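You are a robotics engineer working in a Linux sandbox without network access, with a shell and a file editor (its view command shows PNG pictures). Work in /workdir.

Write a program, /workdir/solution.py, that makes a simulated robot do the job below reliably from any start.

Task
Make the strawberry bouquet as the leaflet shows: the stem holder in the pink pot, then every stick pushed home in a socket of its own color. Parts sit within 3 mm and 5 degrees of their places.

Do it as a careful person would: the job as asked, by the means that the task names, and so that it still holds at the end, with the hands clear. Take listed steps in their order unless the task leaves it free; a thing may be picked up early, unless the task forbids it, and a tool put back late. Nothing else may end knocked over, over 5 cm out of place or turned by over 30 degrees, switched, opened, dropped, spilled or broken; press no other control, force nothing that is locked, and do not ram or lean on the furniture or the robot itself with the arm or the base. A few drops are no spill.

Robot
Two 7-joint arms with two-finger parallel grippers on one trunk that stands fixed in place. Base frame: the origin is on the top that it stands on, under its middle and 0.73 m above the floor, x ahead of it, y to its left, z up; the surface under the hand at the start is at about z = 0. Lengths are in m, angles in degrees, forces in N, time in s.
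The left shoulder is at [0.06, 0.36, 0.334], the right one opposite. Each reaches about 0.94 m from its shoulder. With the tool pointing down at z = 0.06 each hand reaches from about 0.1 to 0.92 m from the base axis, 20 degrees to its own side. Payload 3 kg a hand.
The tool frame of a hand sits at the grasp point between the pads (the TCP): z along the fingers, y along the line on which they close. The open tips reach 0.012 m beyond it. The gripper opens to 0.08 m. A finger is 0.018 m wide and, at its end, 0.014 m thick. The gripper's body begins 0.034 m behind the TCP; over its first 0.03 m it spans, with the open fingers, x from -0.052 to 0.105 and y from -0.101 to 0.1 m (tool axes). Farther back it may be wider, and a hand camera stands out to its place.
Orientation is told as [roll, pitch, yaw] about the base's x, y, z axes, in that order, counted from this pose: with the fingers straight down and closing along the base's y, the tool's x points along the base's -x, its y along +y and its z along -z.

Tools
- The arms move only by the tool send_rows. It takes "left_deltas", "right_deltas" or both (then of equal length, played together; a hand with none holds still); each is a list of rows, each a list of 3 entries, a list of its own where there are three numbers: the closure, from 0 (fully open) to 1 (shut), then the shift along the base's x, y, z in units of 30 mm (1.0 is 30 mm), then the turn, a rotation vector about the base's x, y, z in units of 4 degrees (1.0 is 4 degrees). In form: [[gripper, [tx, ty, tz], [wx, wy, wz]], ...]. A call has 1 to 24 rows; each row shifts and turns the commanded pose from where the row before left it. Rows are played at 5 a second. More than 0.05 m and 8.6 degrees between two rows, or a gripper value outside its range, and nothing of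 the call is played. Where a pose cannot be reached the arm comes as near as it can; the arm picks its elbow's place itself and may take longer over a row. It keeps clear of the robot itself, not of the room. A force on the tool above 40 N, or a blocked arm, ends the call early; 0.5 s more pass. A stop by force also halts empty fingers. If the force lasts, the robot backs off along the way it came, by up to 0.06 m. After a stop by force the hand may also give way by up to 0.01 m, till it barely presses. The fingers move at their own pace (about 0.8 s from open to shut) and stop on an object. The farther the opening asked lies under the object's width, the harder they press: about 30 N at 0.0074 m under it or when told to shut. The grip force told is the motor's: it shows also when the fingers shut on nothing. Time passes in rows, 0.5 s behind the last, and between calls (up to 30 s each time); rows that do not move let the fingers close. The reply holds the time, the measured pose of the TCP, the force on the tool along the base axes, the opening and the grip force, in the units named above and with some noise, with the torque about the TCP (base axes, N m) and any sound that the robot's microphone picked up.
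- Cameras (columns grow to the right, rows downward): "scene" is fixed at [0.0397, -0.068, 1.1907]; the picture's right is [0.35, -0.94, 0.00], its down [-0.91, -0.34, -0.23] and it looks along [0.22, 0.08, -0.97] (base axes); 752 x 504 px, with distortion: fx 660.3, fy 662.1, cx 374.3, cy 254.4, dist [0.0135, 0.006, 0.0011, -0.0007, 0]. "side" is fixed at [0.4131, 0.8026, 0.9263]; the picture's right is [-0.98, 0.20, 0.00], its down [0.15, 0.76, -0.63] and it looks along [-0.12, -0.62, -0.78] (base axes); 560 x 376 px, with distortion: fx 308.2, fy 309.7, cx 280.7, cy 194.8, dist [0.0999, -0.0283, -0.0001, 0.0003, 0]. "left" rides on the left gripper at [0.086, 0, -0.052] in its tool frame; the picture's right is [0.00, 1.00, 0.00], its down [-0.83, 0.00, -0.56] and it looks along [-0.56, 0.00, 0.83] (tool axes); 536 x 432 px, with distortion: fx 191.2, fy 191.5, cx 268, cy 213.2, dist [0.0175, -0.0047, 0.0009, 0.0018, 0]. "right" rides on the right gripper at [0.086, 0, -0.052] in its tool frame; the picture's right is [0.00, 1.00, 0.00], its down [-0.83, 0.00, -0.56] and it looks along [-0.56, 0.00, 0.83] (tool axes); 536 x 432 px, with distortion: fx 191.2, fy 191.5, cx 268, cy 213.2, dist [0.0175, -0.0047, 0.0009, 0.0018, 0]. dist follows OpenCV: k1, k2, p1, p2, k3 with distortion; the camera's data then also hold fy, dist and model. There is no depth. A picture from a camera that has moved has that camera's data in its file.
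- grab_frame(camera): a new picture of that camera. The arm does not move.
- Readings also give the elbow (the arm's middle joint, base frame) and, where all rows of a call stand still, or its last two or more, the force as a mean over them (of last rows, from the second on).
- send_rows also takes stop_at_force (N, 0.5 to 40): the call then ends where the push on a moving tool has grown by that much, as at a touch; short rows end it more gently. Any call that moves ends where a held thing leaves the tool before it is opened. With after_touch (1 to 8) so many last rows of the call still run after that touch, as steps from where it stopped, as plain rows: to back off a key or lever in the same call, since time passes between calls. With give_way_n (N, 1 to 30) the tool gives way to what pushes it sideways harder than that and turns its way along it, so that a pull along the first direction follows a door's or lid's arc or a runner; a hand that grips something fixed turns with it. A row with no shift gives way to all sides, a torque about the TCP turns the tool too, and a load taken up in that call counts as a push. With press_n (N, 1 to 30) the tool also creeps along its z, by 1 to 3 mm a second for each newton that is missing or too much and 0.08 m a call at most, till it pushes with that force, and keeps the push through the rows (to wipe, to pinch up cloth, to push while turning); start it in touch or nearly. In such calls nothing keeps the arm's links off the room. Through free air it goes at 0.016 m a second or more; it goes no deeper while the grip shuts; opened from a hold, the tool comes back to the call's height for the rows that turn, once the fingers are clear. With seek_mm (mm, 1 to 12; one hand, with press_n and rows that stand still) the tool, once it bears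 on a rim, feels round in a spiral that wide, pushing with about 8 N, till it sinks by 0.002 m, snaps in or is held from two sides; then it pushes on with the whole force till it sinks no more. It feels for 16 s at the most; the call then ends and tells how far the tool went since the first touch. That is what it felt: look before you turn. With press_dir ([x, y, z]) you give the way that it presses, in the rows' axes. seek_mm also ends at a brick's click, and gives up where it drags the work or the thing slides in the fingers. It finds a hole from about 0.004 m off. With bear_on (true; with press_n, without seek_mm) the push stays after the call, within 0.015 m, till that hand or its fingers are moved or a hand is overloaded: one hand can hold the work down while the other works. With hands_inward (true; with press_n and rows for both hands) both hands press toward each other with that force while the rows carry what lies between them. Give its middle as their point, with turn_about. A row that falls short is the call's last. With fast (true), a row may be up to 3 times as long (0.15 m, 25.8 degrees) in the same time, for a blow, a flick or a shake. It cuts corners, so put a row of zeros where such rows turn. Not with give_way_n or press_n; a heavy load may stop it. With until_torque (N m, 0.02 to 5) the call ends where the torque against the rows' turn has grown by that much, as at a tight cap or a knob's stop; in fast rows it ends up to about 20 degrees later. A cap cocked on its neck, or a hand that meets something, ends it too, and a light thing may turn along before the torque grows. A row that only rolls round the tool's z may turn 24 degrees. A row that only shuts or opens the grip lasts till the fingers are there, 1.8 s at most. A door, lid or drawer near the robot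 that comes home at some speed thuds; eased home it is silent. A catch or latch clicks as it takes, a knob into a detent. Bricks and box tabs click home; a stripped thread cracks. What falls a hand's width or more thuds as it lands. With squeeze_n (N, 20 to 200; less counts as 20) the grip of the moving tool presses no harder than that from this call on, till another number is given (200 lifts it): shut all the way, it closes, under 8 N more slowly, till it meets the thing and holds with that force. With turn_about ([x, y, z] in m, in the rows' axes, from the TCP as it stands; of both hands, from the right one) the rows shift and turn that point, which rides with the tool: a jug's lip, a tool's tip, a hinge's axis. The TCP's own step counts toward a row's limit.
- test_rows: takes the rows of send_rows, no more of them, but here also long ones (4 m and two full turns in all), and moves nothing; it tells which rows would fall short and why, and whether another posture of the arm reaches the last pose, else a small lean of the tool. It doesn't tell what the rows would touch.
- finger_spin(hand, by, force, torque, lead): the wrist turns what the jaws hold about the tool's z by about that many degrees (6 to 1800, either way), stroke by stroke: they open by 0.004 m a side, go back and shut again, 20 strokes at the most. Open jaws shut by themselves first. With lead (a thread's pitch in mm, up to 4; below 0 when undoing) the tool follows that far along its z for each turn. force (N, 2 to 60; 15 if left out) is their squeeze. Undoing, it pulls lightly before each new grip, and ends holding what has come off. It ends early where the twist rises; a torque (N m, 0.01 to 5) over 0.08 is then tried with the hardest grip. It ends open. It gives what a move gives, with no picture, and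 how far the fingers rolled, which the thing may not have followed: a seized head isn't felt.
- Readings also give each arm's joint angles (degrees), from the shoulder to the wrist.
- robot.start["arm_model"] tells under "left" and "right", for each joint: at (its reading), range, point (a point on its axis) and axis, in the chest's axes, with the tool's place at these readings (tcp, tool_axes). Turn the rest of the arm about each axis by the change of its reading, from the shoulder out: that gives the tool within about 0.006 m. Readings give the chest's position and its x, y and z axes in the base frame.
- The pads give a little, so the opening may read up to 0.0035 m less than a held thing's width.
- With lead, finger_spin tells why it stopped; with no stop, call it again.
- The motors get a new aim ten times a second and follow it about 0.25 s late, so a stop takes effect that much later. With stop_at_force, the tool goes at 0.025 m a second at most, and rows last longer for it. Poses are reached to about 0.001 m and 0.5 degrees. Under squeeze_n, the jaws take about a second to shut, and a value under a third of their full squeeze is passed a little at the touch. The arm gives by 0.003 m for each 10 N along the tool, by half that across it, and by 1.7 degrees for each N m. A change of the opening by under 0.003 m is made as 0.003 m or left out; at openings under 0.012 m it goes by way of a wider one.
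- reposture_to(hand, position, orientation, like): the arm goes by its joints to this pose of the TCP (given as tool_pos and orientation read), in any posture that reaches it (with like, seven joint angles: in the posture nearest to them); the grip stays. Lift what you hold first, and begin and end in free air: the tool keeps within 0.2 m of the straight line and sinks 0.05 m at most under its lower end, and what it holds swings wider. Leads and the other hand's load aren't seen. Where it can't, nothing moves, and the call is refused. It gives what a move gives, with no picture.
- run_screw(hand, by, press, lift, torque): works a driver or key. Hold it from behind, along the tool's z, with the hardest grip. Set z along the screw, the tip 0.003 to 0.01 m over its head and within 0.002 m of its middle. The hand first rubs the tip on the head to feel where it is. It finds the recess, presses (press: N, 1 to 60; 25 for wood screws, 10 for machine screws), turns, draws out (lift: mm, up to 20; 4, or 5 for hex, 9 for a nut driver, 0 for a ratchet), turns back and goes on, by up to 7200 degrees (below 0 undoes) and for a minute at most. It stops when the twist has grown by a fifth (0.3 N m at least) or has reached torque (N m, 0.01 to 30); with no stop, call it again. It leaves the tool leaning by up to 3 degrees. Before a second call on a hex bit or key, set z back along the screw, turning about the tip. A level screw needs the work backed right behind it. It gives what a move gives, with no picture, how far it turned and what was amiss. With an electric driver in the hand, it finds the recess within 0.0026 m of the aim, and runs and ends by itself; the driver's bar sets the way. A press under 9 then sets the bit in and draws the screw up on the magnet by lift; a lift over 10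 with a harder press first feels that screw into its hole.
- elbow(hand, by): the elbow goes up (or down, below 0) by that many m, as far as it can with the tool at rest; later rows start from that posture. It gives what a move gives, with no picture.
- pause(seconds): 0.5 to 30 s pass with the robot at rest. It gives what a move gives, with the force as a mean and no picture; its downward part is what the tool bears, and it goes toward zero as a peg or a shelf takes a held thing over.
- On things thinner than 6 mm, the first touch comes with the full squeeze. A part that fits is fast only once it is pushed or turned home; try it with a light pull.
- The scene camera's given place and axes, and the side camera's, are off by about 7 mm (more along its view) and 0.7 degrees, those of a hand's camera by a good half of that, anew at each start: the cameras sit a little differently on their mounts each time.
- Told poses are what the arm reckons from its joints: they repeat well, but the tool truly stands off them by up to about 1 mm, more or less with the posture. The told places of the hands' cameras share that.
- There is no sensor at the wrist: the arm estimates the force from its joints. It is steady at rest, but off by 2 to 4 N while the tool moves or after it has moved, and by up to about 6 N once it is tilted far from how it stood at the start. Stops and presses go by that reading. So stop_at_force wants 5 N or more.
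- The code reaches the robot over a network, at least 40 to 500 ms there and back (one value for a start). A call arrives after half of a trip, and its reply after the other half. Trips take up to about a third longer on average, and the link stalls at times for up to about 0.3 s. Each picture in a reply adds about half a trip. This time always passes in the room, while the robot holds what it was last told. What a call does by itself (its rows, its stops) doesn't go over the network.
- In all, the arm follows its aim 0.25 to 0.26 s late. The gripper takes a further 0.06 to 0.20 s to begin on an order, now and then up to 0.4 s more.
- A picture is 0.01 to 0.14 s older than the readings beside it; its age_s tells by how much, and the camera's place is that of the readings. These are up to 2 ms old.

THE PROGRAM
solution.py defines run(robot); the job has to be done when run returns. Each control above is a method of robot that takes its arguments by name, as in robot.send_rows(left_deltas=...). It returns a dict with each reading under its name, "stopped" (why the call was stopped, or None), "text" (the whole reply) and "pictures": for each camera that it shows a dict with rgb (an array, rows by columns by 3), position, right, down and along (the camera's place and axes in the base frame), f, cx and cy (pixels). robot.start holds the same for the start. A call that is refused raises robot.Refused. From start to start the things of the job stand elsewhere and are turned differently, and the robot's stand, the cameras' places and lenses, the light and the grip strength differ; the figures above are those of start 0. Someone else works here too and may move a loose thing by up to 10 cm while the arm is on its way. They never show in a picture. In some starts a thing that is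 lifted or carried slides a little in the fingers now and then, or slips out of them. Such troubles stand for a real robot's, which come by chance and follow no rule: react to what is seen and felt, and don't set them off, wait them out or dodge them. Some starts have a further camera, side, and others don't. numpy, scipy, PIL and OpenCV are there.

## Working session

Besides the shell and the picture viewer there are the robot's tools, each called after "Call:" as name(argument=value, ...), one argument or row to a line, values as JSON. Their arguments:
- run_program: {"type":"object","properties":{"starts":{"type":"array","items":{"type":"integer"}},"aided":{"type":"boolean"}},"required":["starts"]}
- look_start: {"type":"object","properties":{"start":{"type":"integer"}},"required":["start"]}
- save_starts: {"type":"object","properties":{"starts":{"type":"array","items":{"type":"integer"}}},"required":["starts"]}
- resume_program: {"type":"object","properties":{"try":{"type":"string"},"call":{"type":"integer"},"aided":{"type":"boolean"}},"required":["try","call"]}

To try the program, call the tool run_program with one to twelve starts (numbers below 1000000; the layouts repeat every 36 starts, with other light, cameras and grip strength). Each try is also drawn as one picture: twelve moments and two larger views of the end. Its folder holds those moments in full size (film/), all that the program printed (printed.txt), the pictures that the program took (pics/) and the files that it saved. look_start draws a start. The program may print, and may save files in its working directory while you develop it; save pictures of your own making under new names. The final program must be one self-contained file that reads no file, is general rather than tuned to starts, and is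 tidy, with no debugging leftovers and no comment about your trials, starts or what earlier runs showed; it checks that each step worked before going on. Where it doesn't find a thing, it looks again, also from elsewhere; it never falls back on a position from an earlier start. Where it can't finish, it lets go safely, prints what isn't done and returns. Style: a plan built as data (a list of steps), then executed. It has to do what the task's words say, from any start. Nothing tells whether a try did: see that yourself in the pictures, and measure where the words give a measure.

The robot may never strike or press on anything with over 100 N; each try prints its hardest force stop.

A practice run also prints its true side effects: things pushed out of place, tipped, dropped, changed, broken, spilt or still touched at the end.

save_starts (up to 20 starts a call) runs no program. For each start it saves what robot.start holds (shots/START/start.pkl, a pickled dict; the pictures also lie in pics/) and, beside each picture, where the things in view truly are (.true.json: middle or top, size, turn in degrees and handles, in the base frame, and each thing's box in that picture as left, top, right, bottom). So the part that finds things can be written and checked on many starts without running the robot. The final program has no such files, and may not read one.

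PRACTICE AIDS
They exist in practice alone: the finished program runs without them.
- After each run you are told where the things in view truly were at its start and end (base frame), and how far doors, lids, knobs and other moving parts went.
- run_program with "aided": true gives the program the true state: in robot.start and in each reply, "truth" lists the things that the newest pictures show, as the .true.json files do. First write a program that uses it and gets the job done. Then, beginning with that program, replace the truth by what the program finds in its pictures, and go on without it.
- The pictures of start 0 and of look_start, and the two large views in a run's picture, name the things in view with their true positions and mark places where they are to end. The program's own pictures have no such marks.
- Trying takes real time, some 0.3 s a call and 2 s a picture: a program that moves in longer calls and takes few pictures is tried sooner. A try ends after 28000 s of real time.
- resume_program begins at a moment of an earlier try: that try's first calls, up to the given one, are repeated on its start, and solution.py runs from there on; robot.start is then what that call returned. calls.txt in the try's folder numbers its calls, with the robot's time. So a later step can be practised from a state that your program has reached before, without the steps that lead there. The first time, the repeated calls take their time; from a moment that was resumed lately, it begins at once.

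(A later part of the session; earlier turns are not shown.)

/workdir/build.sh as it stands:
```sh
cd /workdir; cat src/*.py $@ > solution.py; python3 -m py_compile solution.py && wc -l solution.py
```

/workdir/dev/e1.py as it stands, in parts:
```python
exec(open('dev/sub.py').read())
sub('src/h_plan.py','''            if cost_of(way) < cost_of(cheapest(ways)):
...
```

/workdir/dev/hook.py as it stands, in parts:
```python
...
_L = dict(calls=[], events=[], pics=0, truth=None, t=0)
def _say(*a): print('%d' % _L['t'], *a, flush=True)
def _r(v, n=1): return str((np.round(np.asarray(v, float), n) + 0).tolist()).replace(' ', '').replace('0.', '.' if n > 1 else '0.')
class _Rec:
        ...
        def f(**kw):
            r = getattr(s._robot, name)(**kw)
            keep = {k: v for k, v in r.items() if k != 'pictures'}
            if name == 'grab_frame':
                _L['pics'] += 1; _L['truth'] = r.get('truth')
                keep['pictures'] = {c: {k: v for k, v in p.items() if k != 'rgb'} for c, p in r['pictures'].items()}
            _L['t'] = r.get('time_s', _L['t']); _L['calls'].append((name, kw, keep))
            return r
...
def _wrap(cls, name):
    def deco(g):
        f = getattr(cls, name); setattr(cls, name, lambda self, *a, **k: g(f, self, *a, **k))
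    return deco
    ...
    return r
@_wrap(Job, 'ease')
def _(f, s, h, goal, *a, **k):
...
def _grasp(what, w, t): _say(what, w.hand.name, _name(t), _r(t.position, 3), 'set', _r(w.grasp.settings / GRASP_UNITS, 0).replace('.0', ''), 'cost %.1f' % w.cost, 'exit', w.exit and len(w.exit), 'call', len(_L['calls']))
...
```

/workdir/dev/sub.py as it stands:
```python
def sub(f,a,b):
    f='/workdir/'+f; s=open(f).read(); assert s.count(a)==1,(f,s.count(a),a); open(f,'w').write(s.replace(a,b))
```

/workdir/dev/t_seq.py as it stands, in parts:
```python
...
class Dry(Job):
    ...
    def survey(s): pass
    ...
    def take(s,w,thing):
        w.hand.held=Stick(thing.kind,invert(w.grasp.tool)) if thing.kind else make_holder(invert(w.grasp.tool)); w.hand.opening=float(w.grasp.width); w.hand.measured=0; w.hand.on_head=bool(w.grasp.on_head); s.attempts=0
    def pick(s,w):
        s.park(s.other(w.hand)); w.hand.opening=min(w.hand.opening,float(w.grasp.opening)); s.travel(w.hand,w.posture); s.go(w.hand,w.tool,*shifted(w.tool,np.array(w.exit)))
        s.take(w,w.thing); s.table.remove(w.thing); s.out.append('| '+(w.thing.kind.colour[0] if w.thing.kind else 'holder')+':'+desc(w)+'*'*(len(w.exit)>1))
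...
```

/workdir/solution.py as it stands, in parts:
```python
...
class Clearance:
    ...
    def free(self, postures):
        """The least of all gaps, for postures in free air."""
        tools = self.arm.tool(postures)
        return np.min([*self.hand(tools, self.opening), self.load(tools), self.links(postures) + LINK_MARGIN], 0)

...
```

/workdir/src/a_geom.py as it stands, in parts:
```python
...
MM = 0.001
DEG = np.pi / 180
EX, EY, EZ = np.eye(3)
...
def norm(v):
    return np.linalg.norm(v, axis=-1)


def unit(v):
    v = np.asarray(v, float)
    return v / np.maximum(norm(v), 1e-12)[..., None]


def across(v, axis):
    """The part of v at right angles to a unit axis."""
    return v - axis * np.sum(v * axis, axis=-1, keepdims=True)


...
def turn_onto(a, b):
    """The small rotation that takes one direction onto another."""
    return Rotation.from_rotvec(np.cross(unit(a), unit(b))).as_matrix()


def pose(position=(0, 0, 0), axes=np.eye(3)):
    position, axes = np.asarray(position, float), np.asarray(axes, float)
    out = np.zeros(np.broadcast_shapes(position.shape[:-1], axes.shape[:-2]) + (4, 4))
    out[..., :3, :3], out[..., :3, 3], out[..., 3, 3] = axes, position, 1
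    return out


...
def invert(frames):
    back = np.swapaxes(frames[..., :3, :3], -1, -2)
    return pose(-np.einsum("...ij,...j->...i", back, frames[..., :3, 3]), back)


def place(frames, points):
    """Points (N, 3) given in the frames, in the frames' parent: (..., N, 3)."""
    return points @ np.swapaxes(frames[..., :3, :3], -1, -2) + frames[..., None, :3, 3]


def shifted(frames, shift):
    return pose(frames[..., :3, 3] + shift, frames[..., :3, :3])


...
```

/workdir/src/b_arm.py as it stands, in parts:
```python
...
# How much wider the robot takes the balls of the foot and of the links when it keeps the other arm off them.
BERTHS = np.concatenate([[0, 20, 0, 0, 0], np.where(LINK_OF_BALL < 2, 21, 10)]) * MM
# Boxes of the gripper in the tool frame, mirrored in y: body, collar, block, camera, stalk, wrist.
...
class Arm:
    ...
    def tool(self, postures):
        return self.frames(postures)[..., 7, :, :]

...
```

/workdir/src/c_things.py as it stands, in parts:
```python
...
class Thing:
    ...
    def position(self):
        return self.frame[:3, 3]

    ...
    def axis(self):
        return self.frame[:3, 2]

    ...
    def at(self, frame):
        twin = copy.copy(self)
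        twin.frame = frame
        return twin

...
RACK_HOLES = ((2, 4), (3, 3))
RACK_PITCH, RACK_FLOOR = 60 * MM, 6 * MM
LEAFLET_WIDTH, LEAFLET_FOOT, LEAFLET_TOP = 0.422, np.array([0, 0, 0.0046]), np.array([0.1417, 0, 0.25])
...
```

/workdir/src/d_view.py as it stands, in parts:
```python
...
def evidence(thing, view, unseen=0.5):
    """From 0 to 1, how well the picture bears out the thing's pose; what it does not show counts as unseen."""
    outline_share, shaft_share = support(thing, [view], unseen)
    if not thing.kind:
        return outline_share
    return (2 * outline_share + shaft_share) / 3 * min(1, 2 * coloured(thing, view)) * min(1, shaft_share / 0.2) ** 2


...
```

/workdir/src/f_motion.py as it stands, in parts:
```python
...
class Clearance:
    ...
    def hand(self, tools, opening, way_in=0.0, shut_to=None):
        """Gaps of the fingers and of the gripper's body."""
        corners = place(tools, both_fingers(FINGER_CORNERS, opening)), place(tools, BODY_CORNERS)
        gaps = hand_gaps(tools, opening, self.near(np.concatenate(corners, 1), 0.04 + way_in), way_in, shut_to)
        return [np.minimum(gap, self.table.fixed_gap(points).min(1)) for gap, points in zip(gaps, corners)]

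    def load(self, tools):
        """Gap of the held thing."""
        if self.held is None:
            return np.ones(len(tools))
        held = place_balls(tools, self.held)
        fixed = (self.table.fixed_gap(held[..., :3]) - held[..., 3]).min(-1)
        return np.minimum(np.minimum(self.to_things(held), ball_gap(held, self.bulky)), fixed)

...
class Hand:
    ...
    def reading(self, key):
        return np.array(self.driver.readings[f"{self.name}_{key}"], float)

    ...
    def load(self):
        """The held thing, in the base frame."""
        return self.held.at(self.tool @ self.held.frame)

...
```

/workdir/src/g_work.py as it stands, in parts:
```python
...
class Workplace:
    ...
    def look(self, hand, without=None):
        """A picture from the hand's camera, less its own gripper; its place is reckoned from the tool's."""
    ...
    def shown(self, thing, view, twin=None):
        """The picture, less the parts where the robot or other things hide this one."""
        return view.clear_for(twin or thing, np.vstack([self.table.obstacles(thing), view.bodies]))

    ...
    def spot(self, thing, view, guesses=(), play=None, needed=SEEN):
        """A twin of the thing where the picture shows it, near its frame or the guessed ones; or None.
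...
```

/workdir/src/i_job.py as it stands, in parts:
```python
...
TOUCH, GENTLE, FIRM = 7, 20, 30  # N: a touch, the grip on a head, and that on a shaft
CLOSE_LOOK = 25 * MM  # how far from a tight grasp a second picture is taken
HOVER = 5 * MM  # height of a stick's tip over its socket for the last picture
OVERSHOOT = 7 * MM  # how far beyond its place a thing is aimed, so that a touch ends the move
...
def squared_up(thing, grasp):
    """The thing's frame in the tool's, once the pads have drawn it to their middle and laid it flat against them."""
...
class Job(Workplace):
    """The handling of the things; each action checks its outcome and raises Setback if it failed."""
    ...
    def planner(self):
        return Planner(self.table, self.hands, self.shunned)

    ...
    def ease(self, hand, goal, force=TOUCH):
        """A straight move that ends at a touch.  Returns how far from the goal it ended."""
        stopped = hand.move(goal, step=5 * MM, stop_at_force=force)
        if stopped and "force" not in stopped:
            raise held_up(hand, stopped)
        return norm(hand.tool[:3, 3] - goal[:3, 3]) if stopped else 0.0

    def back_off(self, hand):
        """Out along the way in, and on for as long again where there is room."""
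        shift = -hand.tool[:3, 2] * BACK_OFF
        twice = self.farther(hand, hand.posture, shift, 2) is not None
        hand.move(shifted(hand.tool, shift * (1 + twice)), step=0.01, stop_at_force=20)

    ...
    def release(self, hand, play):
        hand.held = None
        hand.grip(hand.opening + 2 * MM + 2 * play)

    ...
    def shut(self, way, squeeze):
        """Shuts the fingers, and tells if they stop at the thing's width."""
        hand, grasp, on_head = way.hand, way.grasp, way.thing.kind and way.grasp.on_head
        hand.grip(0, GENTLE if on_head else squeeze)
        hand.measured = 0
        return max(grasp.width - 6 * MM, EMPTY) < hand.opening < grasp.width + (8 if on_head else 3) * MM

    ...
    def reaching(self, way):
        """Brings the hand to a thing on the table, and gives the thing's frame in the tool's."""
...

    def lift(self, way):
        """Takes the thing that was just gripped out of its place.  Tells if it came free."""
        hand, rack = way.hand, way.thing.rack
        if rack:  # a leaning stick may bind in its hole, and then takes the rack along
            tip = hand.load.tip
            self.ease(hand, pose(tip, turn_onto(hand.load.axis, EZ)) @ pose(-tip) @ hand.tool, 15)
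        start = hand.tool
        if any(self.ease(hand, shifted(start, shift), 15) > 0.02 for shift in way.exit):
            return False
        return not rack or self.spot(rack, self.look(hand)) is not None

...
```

```bash
cd /workdir && ls runs | grep -E "start(5|41|77|113|149|185|221|257|29|65|101|137|173|209|245|281)$"; for r in 042_start257 035_start149 036_start209 031_start65; do echo == $r; grep -E "DRAG|(PICK.*\[.2[012].*,-.(3[12]|2[23]))|refused|SET DOWN" runs/$r/log.txt | cut -c1-140 | head -14; done
```

```text
009_start5
017_start41
018_start65
019_start65
020_start65
021_start65
022_start65
023_start65
024_start65
025_start65
026_start65
027_start65
028_start65
031_start113
034_start149
035_start149
036_start209
042_start257
== 042_start257
177   SET DOWN [.358,-.127,.097] call 99
400   PICK right white [.223,-.321,.017] set [0,92,136,-65,5,2,6] cost 24.0 exit 1 call 213
429    stop: refused: it found no way there; nothing moved
1200    stop: refused: it found no way there; nothing moved
1203    stop: refused: it found no way there; nothing moved
== 035_start149
163   SET DOWN [.361,-.132,.097] call 96
384   PICK left white [.224,-.321,.017] set [0,-101,-27,-64,5,-2,6] cost 23.0 exit 1 call 210
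657    stop: refused: it found no way there; nothing moved
Another way is needed: the left hand was held up (refused: it found no way there; nothing moved).
816    stop: refused: it found no way there; nothing moved
Another way is needed: the right hand was held up (refused: it found no way there; nothing moved).
865    stop: refused: it found no way there; nothing moved
Another way is needed: the right hand was held up (refused: it found no way there; nothing moved).
897    stop: refused: it found no way there; nothing moved
969    stop: refused: it found no way there; nothing moved
Another way is needed: the right hand was held up (refused: it found no way there; nothing moved).
== 036_start209
87   SET DOWN [.313,-.056,.112] call 48
153   SET DOWN [.4,.521,.027] call 65
211 DRAG left red [.211,-.231,.007] by [-.02,.035,.0] z [.17,.0,-.98] cost 5.6 call 105
707 DRAG right red [.483,-.158,.01] by [-.002,-.04,.0] z [.0,.0,-1.0] cost 8.1 call 365
== 031_start65grep: runs/031_start65/log.txt: No such file or directory
```

```bash
cd /workdir && sed -i 's/np.concatenate(\[\[0, 20, 0, 0, 0\]/np.concatenate([[0, 18, 0, 0, 0]/' src/b_arm.py && cat dev/t_seq.py | head -50; cat dev/par.sh; cat > dev/x_jam.py <<'EOF'


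def _height(job, hand, rack, tip):
    view = job.look(hand)
    seen = job.spot(rack, view, play=([3, 3, 10], [6, 6, 2]), needed=-1)
    local = place(invert(rack.frame), tip[None])
    return place(seen.frame, local)[0, 2] - tip[2], evidence(seen, job.shown(rack, view, seen)), view.pic
def run(robot):
    job = Job(robot); job.survey()
    first = min(job.table.sticks, key=lambda s: norm(s.position[:2] - [.273, .21]))
    order = [first] * 2 + [s for s in job.table.sticks if s.rack and s is not first]
    for n, stick in enumerate(order[:6]):
        way = job.planner.pick(stick, lambda hand, g: 100 * ~g.on_head + 3 * (hand.name == 'left') * (n == 0))
        if way is None: continue
        job.shunned.append(way.tool); hand = way.hand
        _grasp('  PICK', way, stick)
        try:
            with job.reaching(way) as frame:
                job.shut(way, FIRM); hand.take(stick, squared_up(stick.at(frame), way.grasp))
                tip = hand.load.tip; first_tool = hand.tool
                _say('   lean', _r(hand.load.axis[:2] / DEG), 'seen', _r((hand.tool @ frame)[:2, 2] / DEG), 'y', _r(hand.tool[:2, 1], 2), [(_r(x['centre'], 4), x['tilt']) for x in _L['truth'] if norm(np.array(x['centre'][:2]) - tip[:2]) < .01])
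                up = pose(tip, turn_onto(hand.load.axis, EZ)) @ pose(-tip) @ hand.tool
                side = unit(across(hand.tool[:3, 1], EZ))
                for tilt, d in ((0, side), (3, side), (-5, side), (6, np.cross(EZ, side))):
                    start = pose(tip, turn_onto(EZ, EZ + d * tilt * DEG)) @ pose(-tip) @ up
                    job.ease(hand, start, 15); f0 = hand.reading('force')
                    a = _height(job, hand, stick.rack, tip)
                    job.ease(hand, shifted(start, EZ * .012), 15); f1 = hand.reading('force')
                    b = _height(job, hand, stick.rack, tip)
                    _say('   tilt', tilt, 'before %.1f ev %.2f #%d' % (a[0] * 1e3, *a[1:]), 'after %.1f ev %.2f #%d' % (b[0] * 1e3, *b[1:]), 'RISE %.1f' % ((b[0] - a[0]) * 1e3), _r(f0), _r(f1))
                    job.ease(hand, start, 15)
                job.ease(hand, up, 15); job.release(hand, 5 * MM)
            job.back_off(hand)
        except Setback as s: print('Setback', s)
EOF
bash build.sh dev/x_jam.py dev/hook.py; (python3 dev/t_seq.py 22 29 5 > /tmp/seq.txt 2>&1 &)
```

```text
exec(open('/workdir/dev/env.py').read())
# plays the whole plan on the fitted models, with perfect execution
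def desc(w): return '%s%s%d(%.1f)'%(w.hand.name[0],'H' if w.grasp.on_head else 'S',round(w.grasp.settings[1]/DEG),w.cost)
class Dry(Job):
    def __init__(s,k):
        s.table=load_table(k); s.hands=fake_hands(k); s.shunned=[]; s.out=[]; s.route_fail=0; s.attempts=0; s.views={}
    def survey(s): pass
    def clearance(s,hand,things=None):
        o=s.other(hand); b=o.arm.balls(o.posture,o.opening)
        if o.held: b=np.vstack([b,place_balls(o.arm.tool(o.posture),o.held.balls())])
        return Clearance(hand.arm,s.table,s.table.obstacles() if things is None else things,hand.opening,b,hand.held and hand.held.balls())
    def travel(s,hand,posture,things=None):
        if np.abs(hand.posture-posture).max()<.01: return
        r=s.clearance(hand,things).route(hand.posture,posture)
        if r is None: s.out.append('NOROUTE')
        elif len(r)>3: s.out.append('~%d'%len(r))
        hand.posture=posture
    def go(s,hand,*goals):
        t=hand.arm.follow(hand.posture,*goals)
        if t is None: s.out.append('NOFOLLOW'); i,q=hand.arm.solve(goals[-1]); hand.posture=q[np.argmin(norm(q-hand.posture))]
        else: hand.posture=t[-1]
    def take(s,w,thing):
        w.hand.held=Stick(thing.kind,invert(w.grasp.tool)) if thing.kind else make_holder(invert(w.grasp.tool)); w.hand.opening=float(w.grasp.width); w.hand.measured=0; w.hand.on_head=bool(w.grasp.on_head); s.attempts=0
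    def pick(s,w):
        s.park(s.other(w.hand)); w.hand.opening=min(w.hand.opening,float(w.grasp.opening)); s.travel(w.hand,w.posture); s.go(w.hand,w.tool,*shifted(w.tool,np.array(w.exit)))
        s.take(w,w.thing); s.table.remove(w.thing); s.out.append('| '+(w.thing.kind.colour[0] if w.thing.kind else 'holder')+':'+desc(w)+'*'*(len(w.exit)>1))
    def hand_over(s,giver,going_on):
        ws=s.planner.hand_over(giver,going_on)
        if not ws: raise Setback('no meeting')
        t=s.other(giver); s.park(t); s.travel(giver,ws[0].posture); s.travel(t,ws[1].posture); s.go(t,ws[1].tool); s.take(ws[1],giver.held); giver.held=None; giver.opening+=.014
        s.go(giver,backed(ws[0].tool)); s.park(giver); s.out.append('>'+desc(ws[1]))
    def insert(s,w):
        h=w.hand; s.park(s.other(h)); out=s.table.home(w.socket)[:3,2]; hi=s.farther(h,w.posture,out*.03); s.travel(h,w.posture if hi is None else hi); s.go(h,w.tool,backed(w.tool,BACK_OFF))
        s.table.sticks.append(Stick(h.held.kind,w.tool@h.held.frame,socket=w.socket)); h.held=None; h.opening+=.01; s.out.append('%d(%.1f)%s'%(w.socket,w.cost,'_'*(hi is None))); return True
    def drag(s,w):
        s.park(s.other(w.hand)); w.hand.opening=float(w.grasp.opening); s.travel(w.hand,w.posture); e=shifted(w.tool,w.exit[0]); s.go(w.hand,w.tool,e,backed(e)); s.park(w.hand)
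        w.thing.frame=shifted(w.thing.frame,w.exit[0]); s.out.append('DRAG%s%s(%.1f)'%(w.thing.kind.colour,np.round(w.exit[0][:2],2),w.cost))
    def measure_hold(s,h): h.measured=0; return True
    def unload(s):
        h=s.loaded; w=s.planner.lay_down(h,12*DEG)
        if not w and h.held.kind: s.hand_over(h,for_laying_down); h=s.other(h); w=s.planner.lay_down(h,12*DEG)
        if not w: raise Setback('NOLAY')
        s.park(s.other(h))
        s.travel(h,w.posture); s.table.sticks.append(Stick(h.held.kind,w.tool@h.held.frame)); s.out.append('LAY%s(%.1f)'%(np.round(w.tool[:2,3],2),w.cost)); h.held=None; return True
    def seat_holder(s):
        h=s.fetch(lambda:[s.table.holder],anyhow); w=s.planner.seat(h); s.travel(h,w.posture)
        s.table.holder=make_holder(w.tool@h.held.frame); h.held=None
    def draw_pot(s):
        w=s.planner.draw_pot([s.table.pot.position]); s.sh=w.exit[0] if w else np.zeros(3)
        if w: s.travel(w.hand,w.posture); s.park(w.hand); s.table.pot.frame=shifted(s.table.pot.frame,s.sh)
# par.sh script ks... : runs script over the ks on two cores
export OMP_NUM_THREADS=1; cd /workdir; S=$1; shift; printf '%s\n' "$@" | xargs -P2 -I{} python3 $S {} 2>&1
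2823 solution.py
```

Call:
run_program(
  starts=[321,33],
  aided=true,
)

```text
start 321: the program ran to its end; ended at 278 s after 218 calls; force stops 0; side effects: none; picture: runs/045_start321/film.png
truly, at the start (base frame, m): pink pot middle [0.249, -0.032, 0.038], turned -111.0 degrees; stem holder middle [0.449, 0.11, 0.028], turned -90.0 degrees; gold strawberry skewer middle [0.496, 0.089, 0.017], turned -14.0 degrees; white strawberry skewer middle [0.368, -0.169, 0.022], turned 132.0 degrees; white strawberry skewer middle [0.27, -0.291, 0.077], turned 18.0 degrees; white strawberry skewer middle [0.272, -0.351, 0.077], turned -60.0 degrees; white strawberry skewer middle [0.33, -0.229, 0.077], turned 124.0 degrees; pink strawberry skewer middle [0.226, 0.37, 0.026], turned 101.0 degrees; pink strawberry skewer middle [0.272, 0.271, 0.063], turned -98.0 degrees; pink strawberry skewer middle [0.273, 0.21, 0.063], turned 153.0 degrees; pink strawberry skewer middle [0.326, 0.079, 0.023], turned -91.0 degrees; pink strawberry skewer middle [0.33, 0.331, 0.063], turned 131.0 degrees; pink strawberry skewer middle [0.406, 0.283, 0.023], turned -26.0 degrees; pink strawberry skewer middle [0.241, 0.174, 0.042], turned -108.0 degrees; pink strawberry skewer middle [0.194, 0.101, 0.023], turned -28.0 degrees; chocolate heart pick middle [0.266, -0.184, 0.006], turned -66.0 degrees
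truly, at the end (base frame, m): pink pot middle [0.249, -0.032, 0.038], turned -111.0 degrees; stem holder middle [0.449, 0.11, 0.028], turned -90.0 degrees; gold strawberry skewer middle [0.496, 0.089, 0.017], turned -14.0 degrees; white strawberry skewer middle [0.368, -0.168, 0.022], turned 131.0 degrees; white strawberry skewer middle [0.277, -0.279, 0.077], turned 17.0 degrees; white strawberry skewer middle [0.281, -0.338, 0.077], turned -56.0 degrees; white strawberry skewer middle [0.336, -0.222, 0.077], turned 124.0 degrees; pink strawberry skewer middle [0.226, 0.37, 0.026], turned 101.0 degrees; pink strawberry skewer middle [0.272, 0.268, 0.063], turned -101.0 degrees; pink strawberry skewer middle [0.272, 0.211, 0.063], turned 146.0 degrees; pink strawberry skewer middle [0.326, 0.079, 0.023], turned -91.0 degrees; pink strawberry skewer middle [0.336, 0.327, 0.063], turned 130.0 degrees; pink strawberry skewer middle [0.406, 0.283, 0.023], turned -26.0 degrees; pink strawberry skewer middle [0.251, 0.164, 0.05], turned -77.0 degrees; pink strawberry skewer middle [0.194, 0.101, 0.023], turned -28.0 degrees; chocolate heart pick middle [0.259, -0.17, 0.006], turned -53.0 degrees

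t 278 cpu 19 calls 218 pics 68 mem 257

start 33: the program ran to its end; ended at 292 s after 210 calls; force stops 0; side effects: none; picture: runs/045_start33/film.png
truly, at the start (base frame, m): pink pot middle [0.249, -0.032, 0.038], turned -111.0 degrees; stem holder middle [0.449, 0.11, 0.028], turned -90.0 degrees; gold strawberry skewer middle [0.496, 0.089, 0.017], turned -14.0 degrees; white strawberry skewer middle [0.368, -0.169, 0.022], turned 132.0 degrees; white strawberry skewer middle [0.27, -0.291, 0.077], turned 18.0 degrees; white strawberry skewer middle [0.272, -0.351, 0.077], turned -60.0 degrees; white strawberry skewer middle [0.33, -0.229, 0.077], turned 124.0 degrees; pink strawberry skewer middle [0.226, 0.37, 0.026], turned 101.0 degrees; pink strawberry skewer middle [0.272, 0.271, 0.063], turned -98.0 degrees; pink strawberry skewer middle [0.273, 0.21, 0.063], turned 153.0 degrees; pink strawberry skewer middle [0.326, 0.079, 0.023], turned -91.0 degrees; pink strawberry skewer middle [0.33, 0.331, 0.063], turned 131.0 degrees; pink strawberry skewer middle [0.406, 0.283, 0.023], turned -26.0 degrees; pink strawberry skewer middle [0.241, 0.174, 0.042], turned -108.0 degrees; pink strawberry skewer middle [0.194, 0.101, 0.023], turned -28.0 degrees; chocolate heart pick middle [0.266, -0.184, 0.006], turned -66.0 degrees
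truly, at the end (base frame, m): pink pot middle [0.249, -0.032, 0.038], turned -111.0 degrees; stem holder middle [0.449, 0.11, 0.028], turned -90.0 degrees; gold strawberry skewer middle [0.496, 0.089, 0.017], turned -14.0 degrees; white strawberry skewer middle [0.368, -0.168, 0.022], turned 130.0 degrees; white strawberry skewer middle [0.271, -0.276, 0.077], turned 17.0 degrees; white strawberry skewer middle [0.275, -0.336, 0.077], turned -57.0 degrees; white strawberry skewer middle [0.331, -0.221, 0.077], turned 125.0 degrees; pink strawberry skewer middle [0.226, 0.37, 0.026], turned 101.0 degrees; pink strawberry skewer middle [0.269, 0.263, 0.063], turned -99.0 degrees; pink strawberry skewer middle [0.269, 0.202, 0.063], turned 148.0 degrees; pink strawberry skewer middle [0.326, 0.079, 0.023], turned -91.0 degrees; pink strawberry skewer middle [0.33, 0.321, 0.063], turned 130.0 degrees; pink strawberry skewer middle [0.406, 0.283, 0.023], turned -26.0 degrees; pink strawberry skewer middle [0.244, 0.164, 0.05], turned -90.0 degrees; pink strawberry skewer middle [0.194, 0.101, 0.023], turned -28.0 degrees; chocolate heart pick middle [0.256, -0.166, 0.006], turned -49.0 degrees

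t 292 cpu 18 calls 210 pics 68 mem 252
```

```bash
cd /workdir && for r in 045_start321 045_start33; do grep -v "see#" runs/$r/log.txt | cut -c1-150; done; cat /tmp/seq.txt | cut -c1-900
```

```text
46 SURVEY pics 1-14 sticks 17 loose 10 planted 0 seated False
46   PICK right pink [.273,.21,.092] set [0,10,120,0,4,0,8] cost 0.6 exit 1 call 36
71     shut 32.2 of 35.0 grips 0.1 17.9
71    lean [4.2,0.6] seen [4.2,0.6] y [-.86,-.5] [('[.273,.21,.063]', 1)]
73    tilt 0 before 0.6 ev 0.78 #16 after 0.5 ev 0.81 #17 RISE -0.1 [0.5,-0.2,1.5] [-0.7,-0.5,0.4]
77    tilt 3 before 0.8 ev 0.78 #18 after 9.4 ev 0.76 #19 RISE 8.6 [2.0,-1.0,3.9] [-0.2,0.5,-5.0]
81    tilt -5 before 0.3 ev 0.78 #20 after 0.2 ev 0.79 #21 RISE -0.0 [-4.3,-1.8,2.7] [-0.6,-0.9,-2.2]
85    tilt 6 before 0.6 ev 0.81 #22 after -0.6 ev 0.57 #23 RISE -1.2 [-1.7,4.9,11.9] [-2.3,-1.4,-0.1]
93   PICK right pink [.273,.21,.092] set [0,-10,240,0,4,0,8] cost 0.6 exit 1 call 65
104     shut 33.0 of 35.0 grips 0.1 18.7
104    lean [1.0,-0.6] seen [1.0,-0.6] y [.87,-.5] [('[.268,.207,.063]', 2)]
106    tilt 0 before -0.3 ev 0.75 #25 after 0.1 ev 0.75 #26 RISE 0.4 [1.0,-1.6,2.0] [-0.2,-1.1,0.6]
110    tilt 3 before -0.3 ev 0.76 #27 after 0.5 ev 0.77 #28 RISE 0.8 [-0.5,0.2,0.5] [-2.1,-1.0,1.0]
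114    tilt -5 before 0.5 ev 0.73 #29 after 0.1 ev 0.76 #30 RISE -0.4 [2.0,-1.3,1.3] [-0.8,-0.4,-4.1]
116     touch short 9.4
117     touch short 9.4
118    tilt 6 before 0.5 ev 0.78 #31 after 0.3 ev 0.78 #32 RISE -0.2 [-1.2,-2.1,1.0] [-0.5,-1.7,-3.5]
121     touch short 4.6
125   PICK left red [.39,-.287,.148] set [0,0,0,0,4,0,8] cost 0.6 exit 1 call 94
144     shut 11.5 of 11.4 grips 19.0 0.1
144    lean [-0.3,0.8] seen [-0.2,0.8] y [.98,.19] []
146    tilt 0 before 0.8 ev 0.83 #34 after 1.0 ev 0.83 #35 RISE 0.3 [-1.2,0.2,0.4] [-1.8,-0.5,-1.5]
150    tilt 3 before 0.8 ev 0.76 #36 after 7.7 ev 0.75 #37 RISE 6.9 [-2.7,1.2,3.2] [-0.2,-0.1,-6.6]
154    tilt -5 before 1.3 ev 0.82 #38 after 1.2 ev 0.82 #39 RISE -0.1 [4.4,-0.9,2.6] [0.7,0.3,-6.6]
158    tilt 6 before -0.1 ev 0.75 #40 after 4.8 ev 0.72 #41 RISE 4.9 [-1.7,-4.4,6.3] [0.4,-1.0,-6.4]
166   PICK right pink [.329,.332,.092] set [0,10,180,0,4,0,8] cost 0.6 exit 1 call 125
183     shut 33.0 of 35.0 grips 0.0 18.3
183    lean [-0.2,-0.5] seen [-0.2,-0.5] y [.0,-1.0] [('[.33,.329,.063]', 3)]
185    tilt 0 before 2.5 ev 0.72 #43 after 2.3 ev 0.75 #44 RISE -0.2 [0.6,0.2,1.9] [0.2,-1.5,1.2]
189    tilt 3 before 1.1 ev 0.70 #45 after 1.0 ev 0.72 #46 RISE -0.1 [1.4,1.1,1.1] [-0.6,-0.6,0.3]
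193    tilt -5 before 3.1 ev 0.72 #47 after 5.9 ev 0.77 #48 RISE 2.7 [0.2,-5.7,9.1] [-0.1,-1.1,-4.1]
196    tilt 6 before 0.1 ev 0.68 #49 after 0.2 ev 0.69 #50 RISE 0.1 [-1.5,2.8,2.1] [-0.1,-1.1,1.0]
204   PICK left white [.329,-.228,.12] set [0,0,270,0,4,0,8] cost 0.6 exit 1 call 156
220     shut 31.9 of 35.0 grips 18.2 0.1
220    lean [-0.9,2.5] seen [-0.9,2.5] y [.0,-1.0] [('[.33,-.221,.077]', 3)]
222    tilt 0 before 3.2 ev 0.75 #52 after 1.8 ev 0.68 #53 RISE -1.3 [-3.4,2.6,1.2] [-0.2,1.4,-3.7]
226    tilt 3 before 1.0 ev 0.64 #54 after 1.9 ev 0.76 #55 RISE 0.9 [1.9,6.2,2.0] [-0.9,0.8,-1.8]
230    tilt -5 before 0.5 ev 0.81 #56 after 13.8 ev 0.56 #57 RISE 13.4 [0.9,-3.8,6.2] [-1.3,-2.9,-8.2]
234    tilt 6 before -1.7 ev 0.75 #58 after -1.6 ev 0.73 #59 RISE 0.0 [-4.2,1.7,7.6] [2.6,1.8,-0.7]
242   PICK right pink [.272,.272,.092] set [0,0,90,0,4,0,8] cost 0.6 exit 1 call 187
257     shut 32.5 of 35.0 grips 0.1 19.5
257    lean [0.7,-0.4] seen [0.7,-0.4] y [-1.0,-.01] [('[.273,.273,.063]', 2)]
259    tilt 0 before 2.8 ev 0.67 #61 after 2.3 ev 0.66 #62 RISE -0.5 [0.0,-2.2,1.6] [0.7,-0.6,0.5]
263    tilt 3 before 1.9 ev 0.67 #63 after 0.3 ev 0.65 #64 RISE -1.6 [2.9,-0.6,10.4] [2.0,-0.9,-5.7]
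266    tilt -5 before 1.9 ev 0.65 #65 after 3.3 ev 0.64 #66 RISE 1.4 [-3.0,-0.9,6.5] [2.1,-0.3,-3.4]
270    tilt 6 before 2.1 ev 0.67 #67 after 1.0 ev 0.65 #68 RISE -1.1 [2.9,3.4,9.4] [-1.0,0.4,-1.2]
50 SURVEY pics 1-14 sticks 17 loose 10 planted 0 seated False
50   PICK right pink [.273,.211,.092] set [0,10,120,0,4,0,8] cost 0.6 exit 1 call 36
74     shut 32.2 of 35.0 grips 0.0 22.1
74    lean [4.0,0.7] seen [4.0,0.7] y [-.87,-.5] [('[.273,.21,.063]', 1)]
77    tilt 0 before 0.5 ev 0.79 #16 after 0.7 ev 0.78 #17 RISE 0.2 [1.8,1.4,-0.9] [-1.4,1.2,-1.6]
81    tilt 3 before 0.4 ev 0.80 #18 after 10.0 ev 0.54 #19 RISE 9.6 [1.9,1.8,0.4] [-2.2,1.3,-8.9]
86    tilt -5 before 0.1 ev 0.78 #20 after 1.8 ev 0.82 #21 RISE 1.7 [-4.0,-2.2,6.6] [-1.5,1.0,-5.7]
91    tilt 6 before 0.1 ev 0.75 #22 after -0.1 ev 0.58 #23 RISE -0.2 [-2.7,4.9,7.5] [-1.1,2.3,-2.9]
100   PICK right pink [.273,.211,.092] set [0,-10,240,0,4,0,8] cost 0.6 exit 1 call 65
111     shut 32.8 of 35.0 grips 0.0 22.0
111    lean [-0.2,-1.1] seen [-0.2,-1.1] y [.87,-.5] [('[.267,.204,.063]', 2)]
114    tilt 0 before -1.1 ev 0.73 #25 after -0.3 ev 0.76 #26 RISE 0.7 [-0.3,0.3,0.3] [-1.3,0.7,-2.1]
120    tilt 3 before -0.5 ev 0.74 #27 after -0.5 ev 0.73 #28 RISE 0.0 [-0.9,1.8,0.8] [1.1,0.7,-2.1]
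125    tilt -5 before -0.9 ev 0.71 #29 after 7.2 ev 0.56 #30 RISE 8.1 [0.4,2.3,-1.1] [-1.9,1.3,-7.8]
130    tilt 6 before 0.5 ev 0.76 #31 after 1.1 ev 0.75 #32 RISE 0.6 [-1.6,0.1,1.3] [0.2,1.3,-2.0]
139   PICK right pink [.33,.333,.091] set [0,10,180,0,4,0,8] cost 0.6 exit 1 call 94
148     shut 33.0 of 35.0 grips 0.0 22.0
148    lean [-0.3,1.4] seen [-0.3,1.4] y [.0,-1.0] [('[.328,.328,.063]', 2)]
151    tilt 0 before 1.6 ev 0.64 #34 after 0.9 ev 0.62 #35 RISE -0.7 [-0.1,2.2,-0.3] [0.9,1.6,-2.1]
156    tilt 3 before -0.2 ev 0.62 #36 after -0.4 ev 0.66 #37 RISE -0.3 [0.4,4.8,-0.6] [-0.2,0.3,-1.1]
161    tilt -5 before 2.4 ev 0.68 #38 after 6.1 ev 0.73 #39 RISE 3.7 [-2.5,-3.1,3.9] [-1.2,1.8,-4.8]
166    tilt 6 before 1.4 ev 0.66 #40 after 0.1 ev 0.64 #41 RISE -1.3 [-3.7,3.6,2.3] [-1.1,1.5,-1.7]
174   PICK right pink [.272,.272,.092] set [0,0,90,0,4,0,8] cost 0.6 exit 1 call 122
185     shut 32.2 of 35.0 grips 0.1 21.8
185    lean [0.8,-0.1] seen [0.8,-0.1] y [-1.0,.0] [('[.269,.268,.063]', 3)]
188    tilt 0 before -1.1 ev 0.60 #43 after -0.2 ev 0.68 #44 RISE 0.9 [3.0,0.7,0.2] [1.2,0.0,-1.5]
193    tilt 3 before -0.4 ev 0.65 #45 after 6.5 ev 0.63 #46 RISE 6.9 [1.6,-0.2,1.9] [-0.2,-0.4,-8.3]
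198    tilt -5 before 0.6 ev 0.61 #47 after 1.3 ev 0.63 #48 RISE 0.7 [-1.9,1.4,1.6] [1.2,1.1,-1.2]
203    tilt 6 before -1.4 ev 0.56 #49 after -2.4 ev 0.58 #50 RISE -1.0 [1.2,5.3,3.7] [-2.5,1.0,-1.3]
211   PICK left red [.39,-.286,.148] set [0,0,0,0,4,0,8] cost 0.5 exit 1 call 151
228     shut 11.5 of 11.4 grips 21.9 0.0
228    lean [-0.5,0.5] seen [-0.5,0.5] y [.98,.21] []
231    tilt 0 before 0.4 ev 0.83 #52 after 0.4 ev 0.83 #53 RISE -0.0 [-1.6,1.2,0.1] [-1.0,-1.0,0.7]
236    tilt 3 before 0.4 ev 0.81 #54 after 7.4 ev 0.79 #55 RISE 7.0 [-3.5,-2.4,0.5] [-2.4,-1.9,-6.5]
241    tilt -5 before 0.9 ev 0.82 #56 after 0.2 ev 0.85 #57 RISE -0.7 [2.1,-0.9,4.4] [-2.1,-0.2,-0.8]
247    tilt 6 before 0.4 ev 0.68 #58 after 4.0 ev 0.71 #59 RISE 3.6 [-2.1,-7.4,7.6] [-0.5,-0.7,-4.6]
255   PICK left white [.329,-.227,.12] set [0,0,270,0,4,0,8] cost 0.6 exit 1 call 182
265     shut 31.6 of 35.0 grips 22.0 0.0
265    lean [-1.7,1.6] seen [-1.7,1.6] y [.0,-1.0] [('[.326,-.22,.077]', 3)]
267    tilt 0 before -0.7 ev 0.83 #61 after 0.1 ev 0.72 #62 RISE 0.8 [-0.4,-1.0,-0.2] [-3.0,-1.0,0.6]
272    tilt 3 before 1.2 ev 0.74 #63 after -2.0 ev 0.81 #64 RISE -3.1 [-1.3,0.2,1.0] [-1.3,-0.2,0.3]
278    tilt -5 before -1.5 ev 0.79 #65 after 19.5 ev 0.52 #66 RISE 21.0 [-0.4,-3.8,4.4] [-1.2,-2.7,-6.5]
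283    tilt 6 before -2.5 ev 0.74 #67 after -0.7 ev 0.76 #68 RISE 1.8 [-4.1,2.0,6.3] [-0.7,0.4,-1.2]
22 183s shift [0. 0.] handovers 11 lays 3 drags 1 noroute 0 nofollow 0 worst [11.7, 12.6, 14.6] []
```

```bash
cd /workdir && cat > /tmp/e.py <<'EOF'
exec(open('dev/sub.py').read())
sub('src/i_job.py','''    def lift(self, way):
        """Takes the thing that was just gripped out of its place.  Tells if it came free."""
        hand, rack = way.hand, way.thing.rack
        if rack:  # a leaning stick may bind in its hole, and then takes the rack along
            tip = hand.load.tip
            self.ease(hand, pose(tip, turn_onto(hand.load.axis, EZ)) @ pose(-tip) @ hand.tool, 15)
        start = hand.tool
        if any(''','''    def rack_height(self, hand, rack, point):
        """The height at which the hand's camera shows this point of the rack."""
        seen = self.spot(rack, self.look(hand), play=([3, 3, 10], [6, 6, 2]), needed=-1)
        return place(seen.frame @ invert(rack.frame), point[None])[0, 2]

    def loosen(self, hand, rack):
        """Raises a stick a little in its hole.  Returns the tool pose from which it slid, or None.

        A stick that leans binds and takes the rack along, so it is stood upright first, or else tilted a little.
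        """
        tip, lean, tool = hand.load.tip, across(hand.load.axis, EZ), hand.tool
        lean = unit(lean) * min(norm(lean), RACK_PLAY)
        for tilt in (0, RACK_PLAY, -RACK_PLAY):
            start = pose(tip, turn_onto(EZ + lean, EZ + tilt * tool[:3, 1])) @ pose(-tip) @ tool
            self.ease(hand, start, 15)
            height = self.rack_height(hand, rack, tip)
            self.ease(hand, shifted(start, EZ * TRIAL_LIFT), 15)
            if self.rack_height(hand, rack, tip) < height + 2.5 * MM:
                return start
            self.ease(hand, start, 15)
        return None

    def lift(self, way):
        """Takes the thing that was just gripped out of its place.  Tells if it came free."""
        hand, rack = way.hand, way.thing.rack
        start = self.loosen(hand, rack) if rack else hand.tool
        if start is None or any(''')
sub('src/i_job.py','''HOVER = 5 * MM''','''TRIAL_LIFT = 12 * MM  # how far a stick is raised in its rack to see that the rack stays down
HOVER = 5 * MM''')
sub('src/c_things.py','RACK_PITCH, RACK_FLOOR = 60 * MM, 6 * MM','RACK_PITCH, RACK_FLOOR, RACK_PLAY = 60 * MM, 6 * MM, 2 * DEG')
sub('dev/hook.py','''@_wrap(Job, 'ease')''','''@_wrap(Job, 'rack_height')
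def _(f, s, h, rack, p):
    r = f(s, h, rack, p); _say('    rack#%d %.1f' % (_L['pics'], (r - p[2]) * 1e3), _r(h.reading('force'))); return r
@_wrap(Job, 'ease')''')
EOF
python3 /tmp/e.py; cat /tmp/seq.txt | cut -c1-300; python3 - <<'EOF'
import json,glob
t=json.load(open(glob.glob('/workdir/shots/13/pics/*scene.true.json')[0]))
t=t if isinstance(t,list) else t.get('things',t)
for x in t:
    if 'pink st' in x['name']: print(x['centre'],x.get('tilt'),x.get('turn'))
EOF
for r in 039_start13 040_start13; do grep -v "see#" runs/$r/log.txt | cut -c1-170 | head -24; done; diff <(sed -n '/^def run/,$p' runs/040_start13/solution.py | head -70) /dev/null | cut -c3-150 | sed -n 18,70p
```

```text
22 183s shift [0. 0.] handovers 11 lays 3 drags 1 noroute 0 nofollow 0 worst [11.7, 12.6, 14.6] []
[0.27, 0.329, 0.063] 1 None
[0.27, 0.269, 0.063] 2 None
[0.27, 0.21, 0.063] 1 None
[0.22, 0.11, 0.023] 104 None
[0.465, 0.386, 0.023] 104 None
[0.351, 0.267, 0.064] 0 None
[0.331, 0.209, 0.063] 1 None
[0.354, 0.084, 0.021] 101 None
        if job.table.free_sockets(kind):
            print(f"Not done: {len(job.table.free_sockets(kind))} of the sockets for a {kind.name} are empty.")

import os
def _rack_of(job, stick): return min(job.table.racks, key=lambda r: norm(r.position - stick.position))
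def _steady(job, rack, way, count=4000):
    puller = way.hand; hand = job.other(puller); uniform = RANDOM.uniform
    reach = rack.solids[0].points.max(0) - [0.015, 0.015, -0.012]
    spots = place(rack.frame, uniform(reach * [-1, -1, 1], reach, (count, 3)))
    turns = uniform(0, 7, count)
    tools = pose(spots, spin(2, turns) @ spin(1, uniform(-0.8, 0.8, count)) @ TOOL_DOWN)
    trail = puller.arm.follow(way.posture, way.tool, shifted(way.tool, EZ * 0.05), step=0.035)
    own = np.vstack([puller.arm.balls(q, 0.05) for q in trail])
    clear = Clearance(hand.arm, job.table, job.table.obstacles(rack), 0, own)
    f, b = clear.hand(tools, 0, RUN_UP)
    costs = tightness(f - 5 * MM, b - 5 * MM) + 30 * norm(spots - way.thing.tip) + 3 * (1 + tools[:, 2, 2])
    return job.planner.best_way(hand, clear, tools, costs, lambda c: [[backed(tools[c])]])
def run(robot):
    try: os.close(os.open('/tmp/exp_lock', os.O_CREAT | os.O_EXCL)); variant = 'head'
    except OSError: variant = 'head2'
    job = Job(robot); job.survey(); print('variant', variant)
    stick = min(job.table.sticks, key=lambda s: norm(s.position - [.352, .268, .092]))
    rack = _rack_of(job, stick)
    way = job.planner.pick(stick, lambda hand, g: 50.0 * (hand.name == 'right')); hand = way.hand
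    def F(tag): print(tag, hand.tool[:3, 3].round(4), hand.reading('force'), hand.opening, job.other(hand).reading('force'))
    def look(tag):
        r = robot.grab_frame(camera=hand.name); c = [x for x in r['truth'] if x['name'].startswith('pink straw') and norm(np.array(x['centre'][:2]) 
        print(tag, [(x['centre'], x.get('tilt')) for x in c], 'others', [x['centre'] for x in r['truth'] if x['name'].startswith('pink straw') and x
    w = _steady(job, rack, way); o = w.hand; print('steady', w.tool[:3, 3].round(3), w.tool[:3, 2].round(2), w.cost)
    o.grip(0, 20); job.go_to_start(w); print(job.ease(o, shifted(w.tool, EZ * 3 * MM)))
    print(o.send([(np.zeros(3), np.zeros(3))] * 8, press_n=25, press_dir=[0, 0, -1], bear_on=True)); F('press')
    hand.grip(way.grasp.opening); job.go_to_start(way)
    job.go_in(way, job.spot(stick, job.look(hand))); F('in')
    hand.grip(0, 20 if variant == 'head' else 30); F('shut')
    for n in range(10):
        print(hand.send([(EZ * 1 * MM, np.zeros(3))] * 4 + [(np.zeros(3), np.zeros(3))] * 2)); F('pull%d' % n)
        if n % 3 == 0: look('pull')
    look('end')grep: runs/039_start13/log.txt: No such file or directory
grep: runs/040_start13/log.txt: No such file or directory
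```

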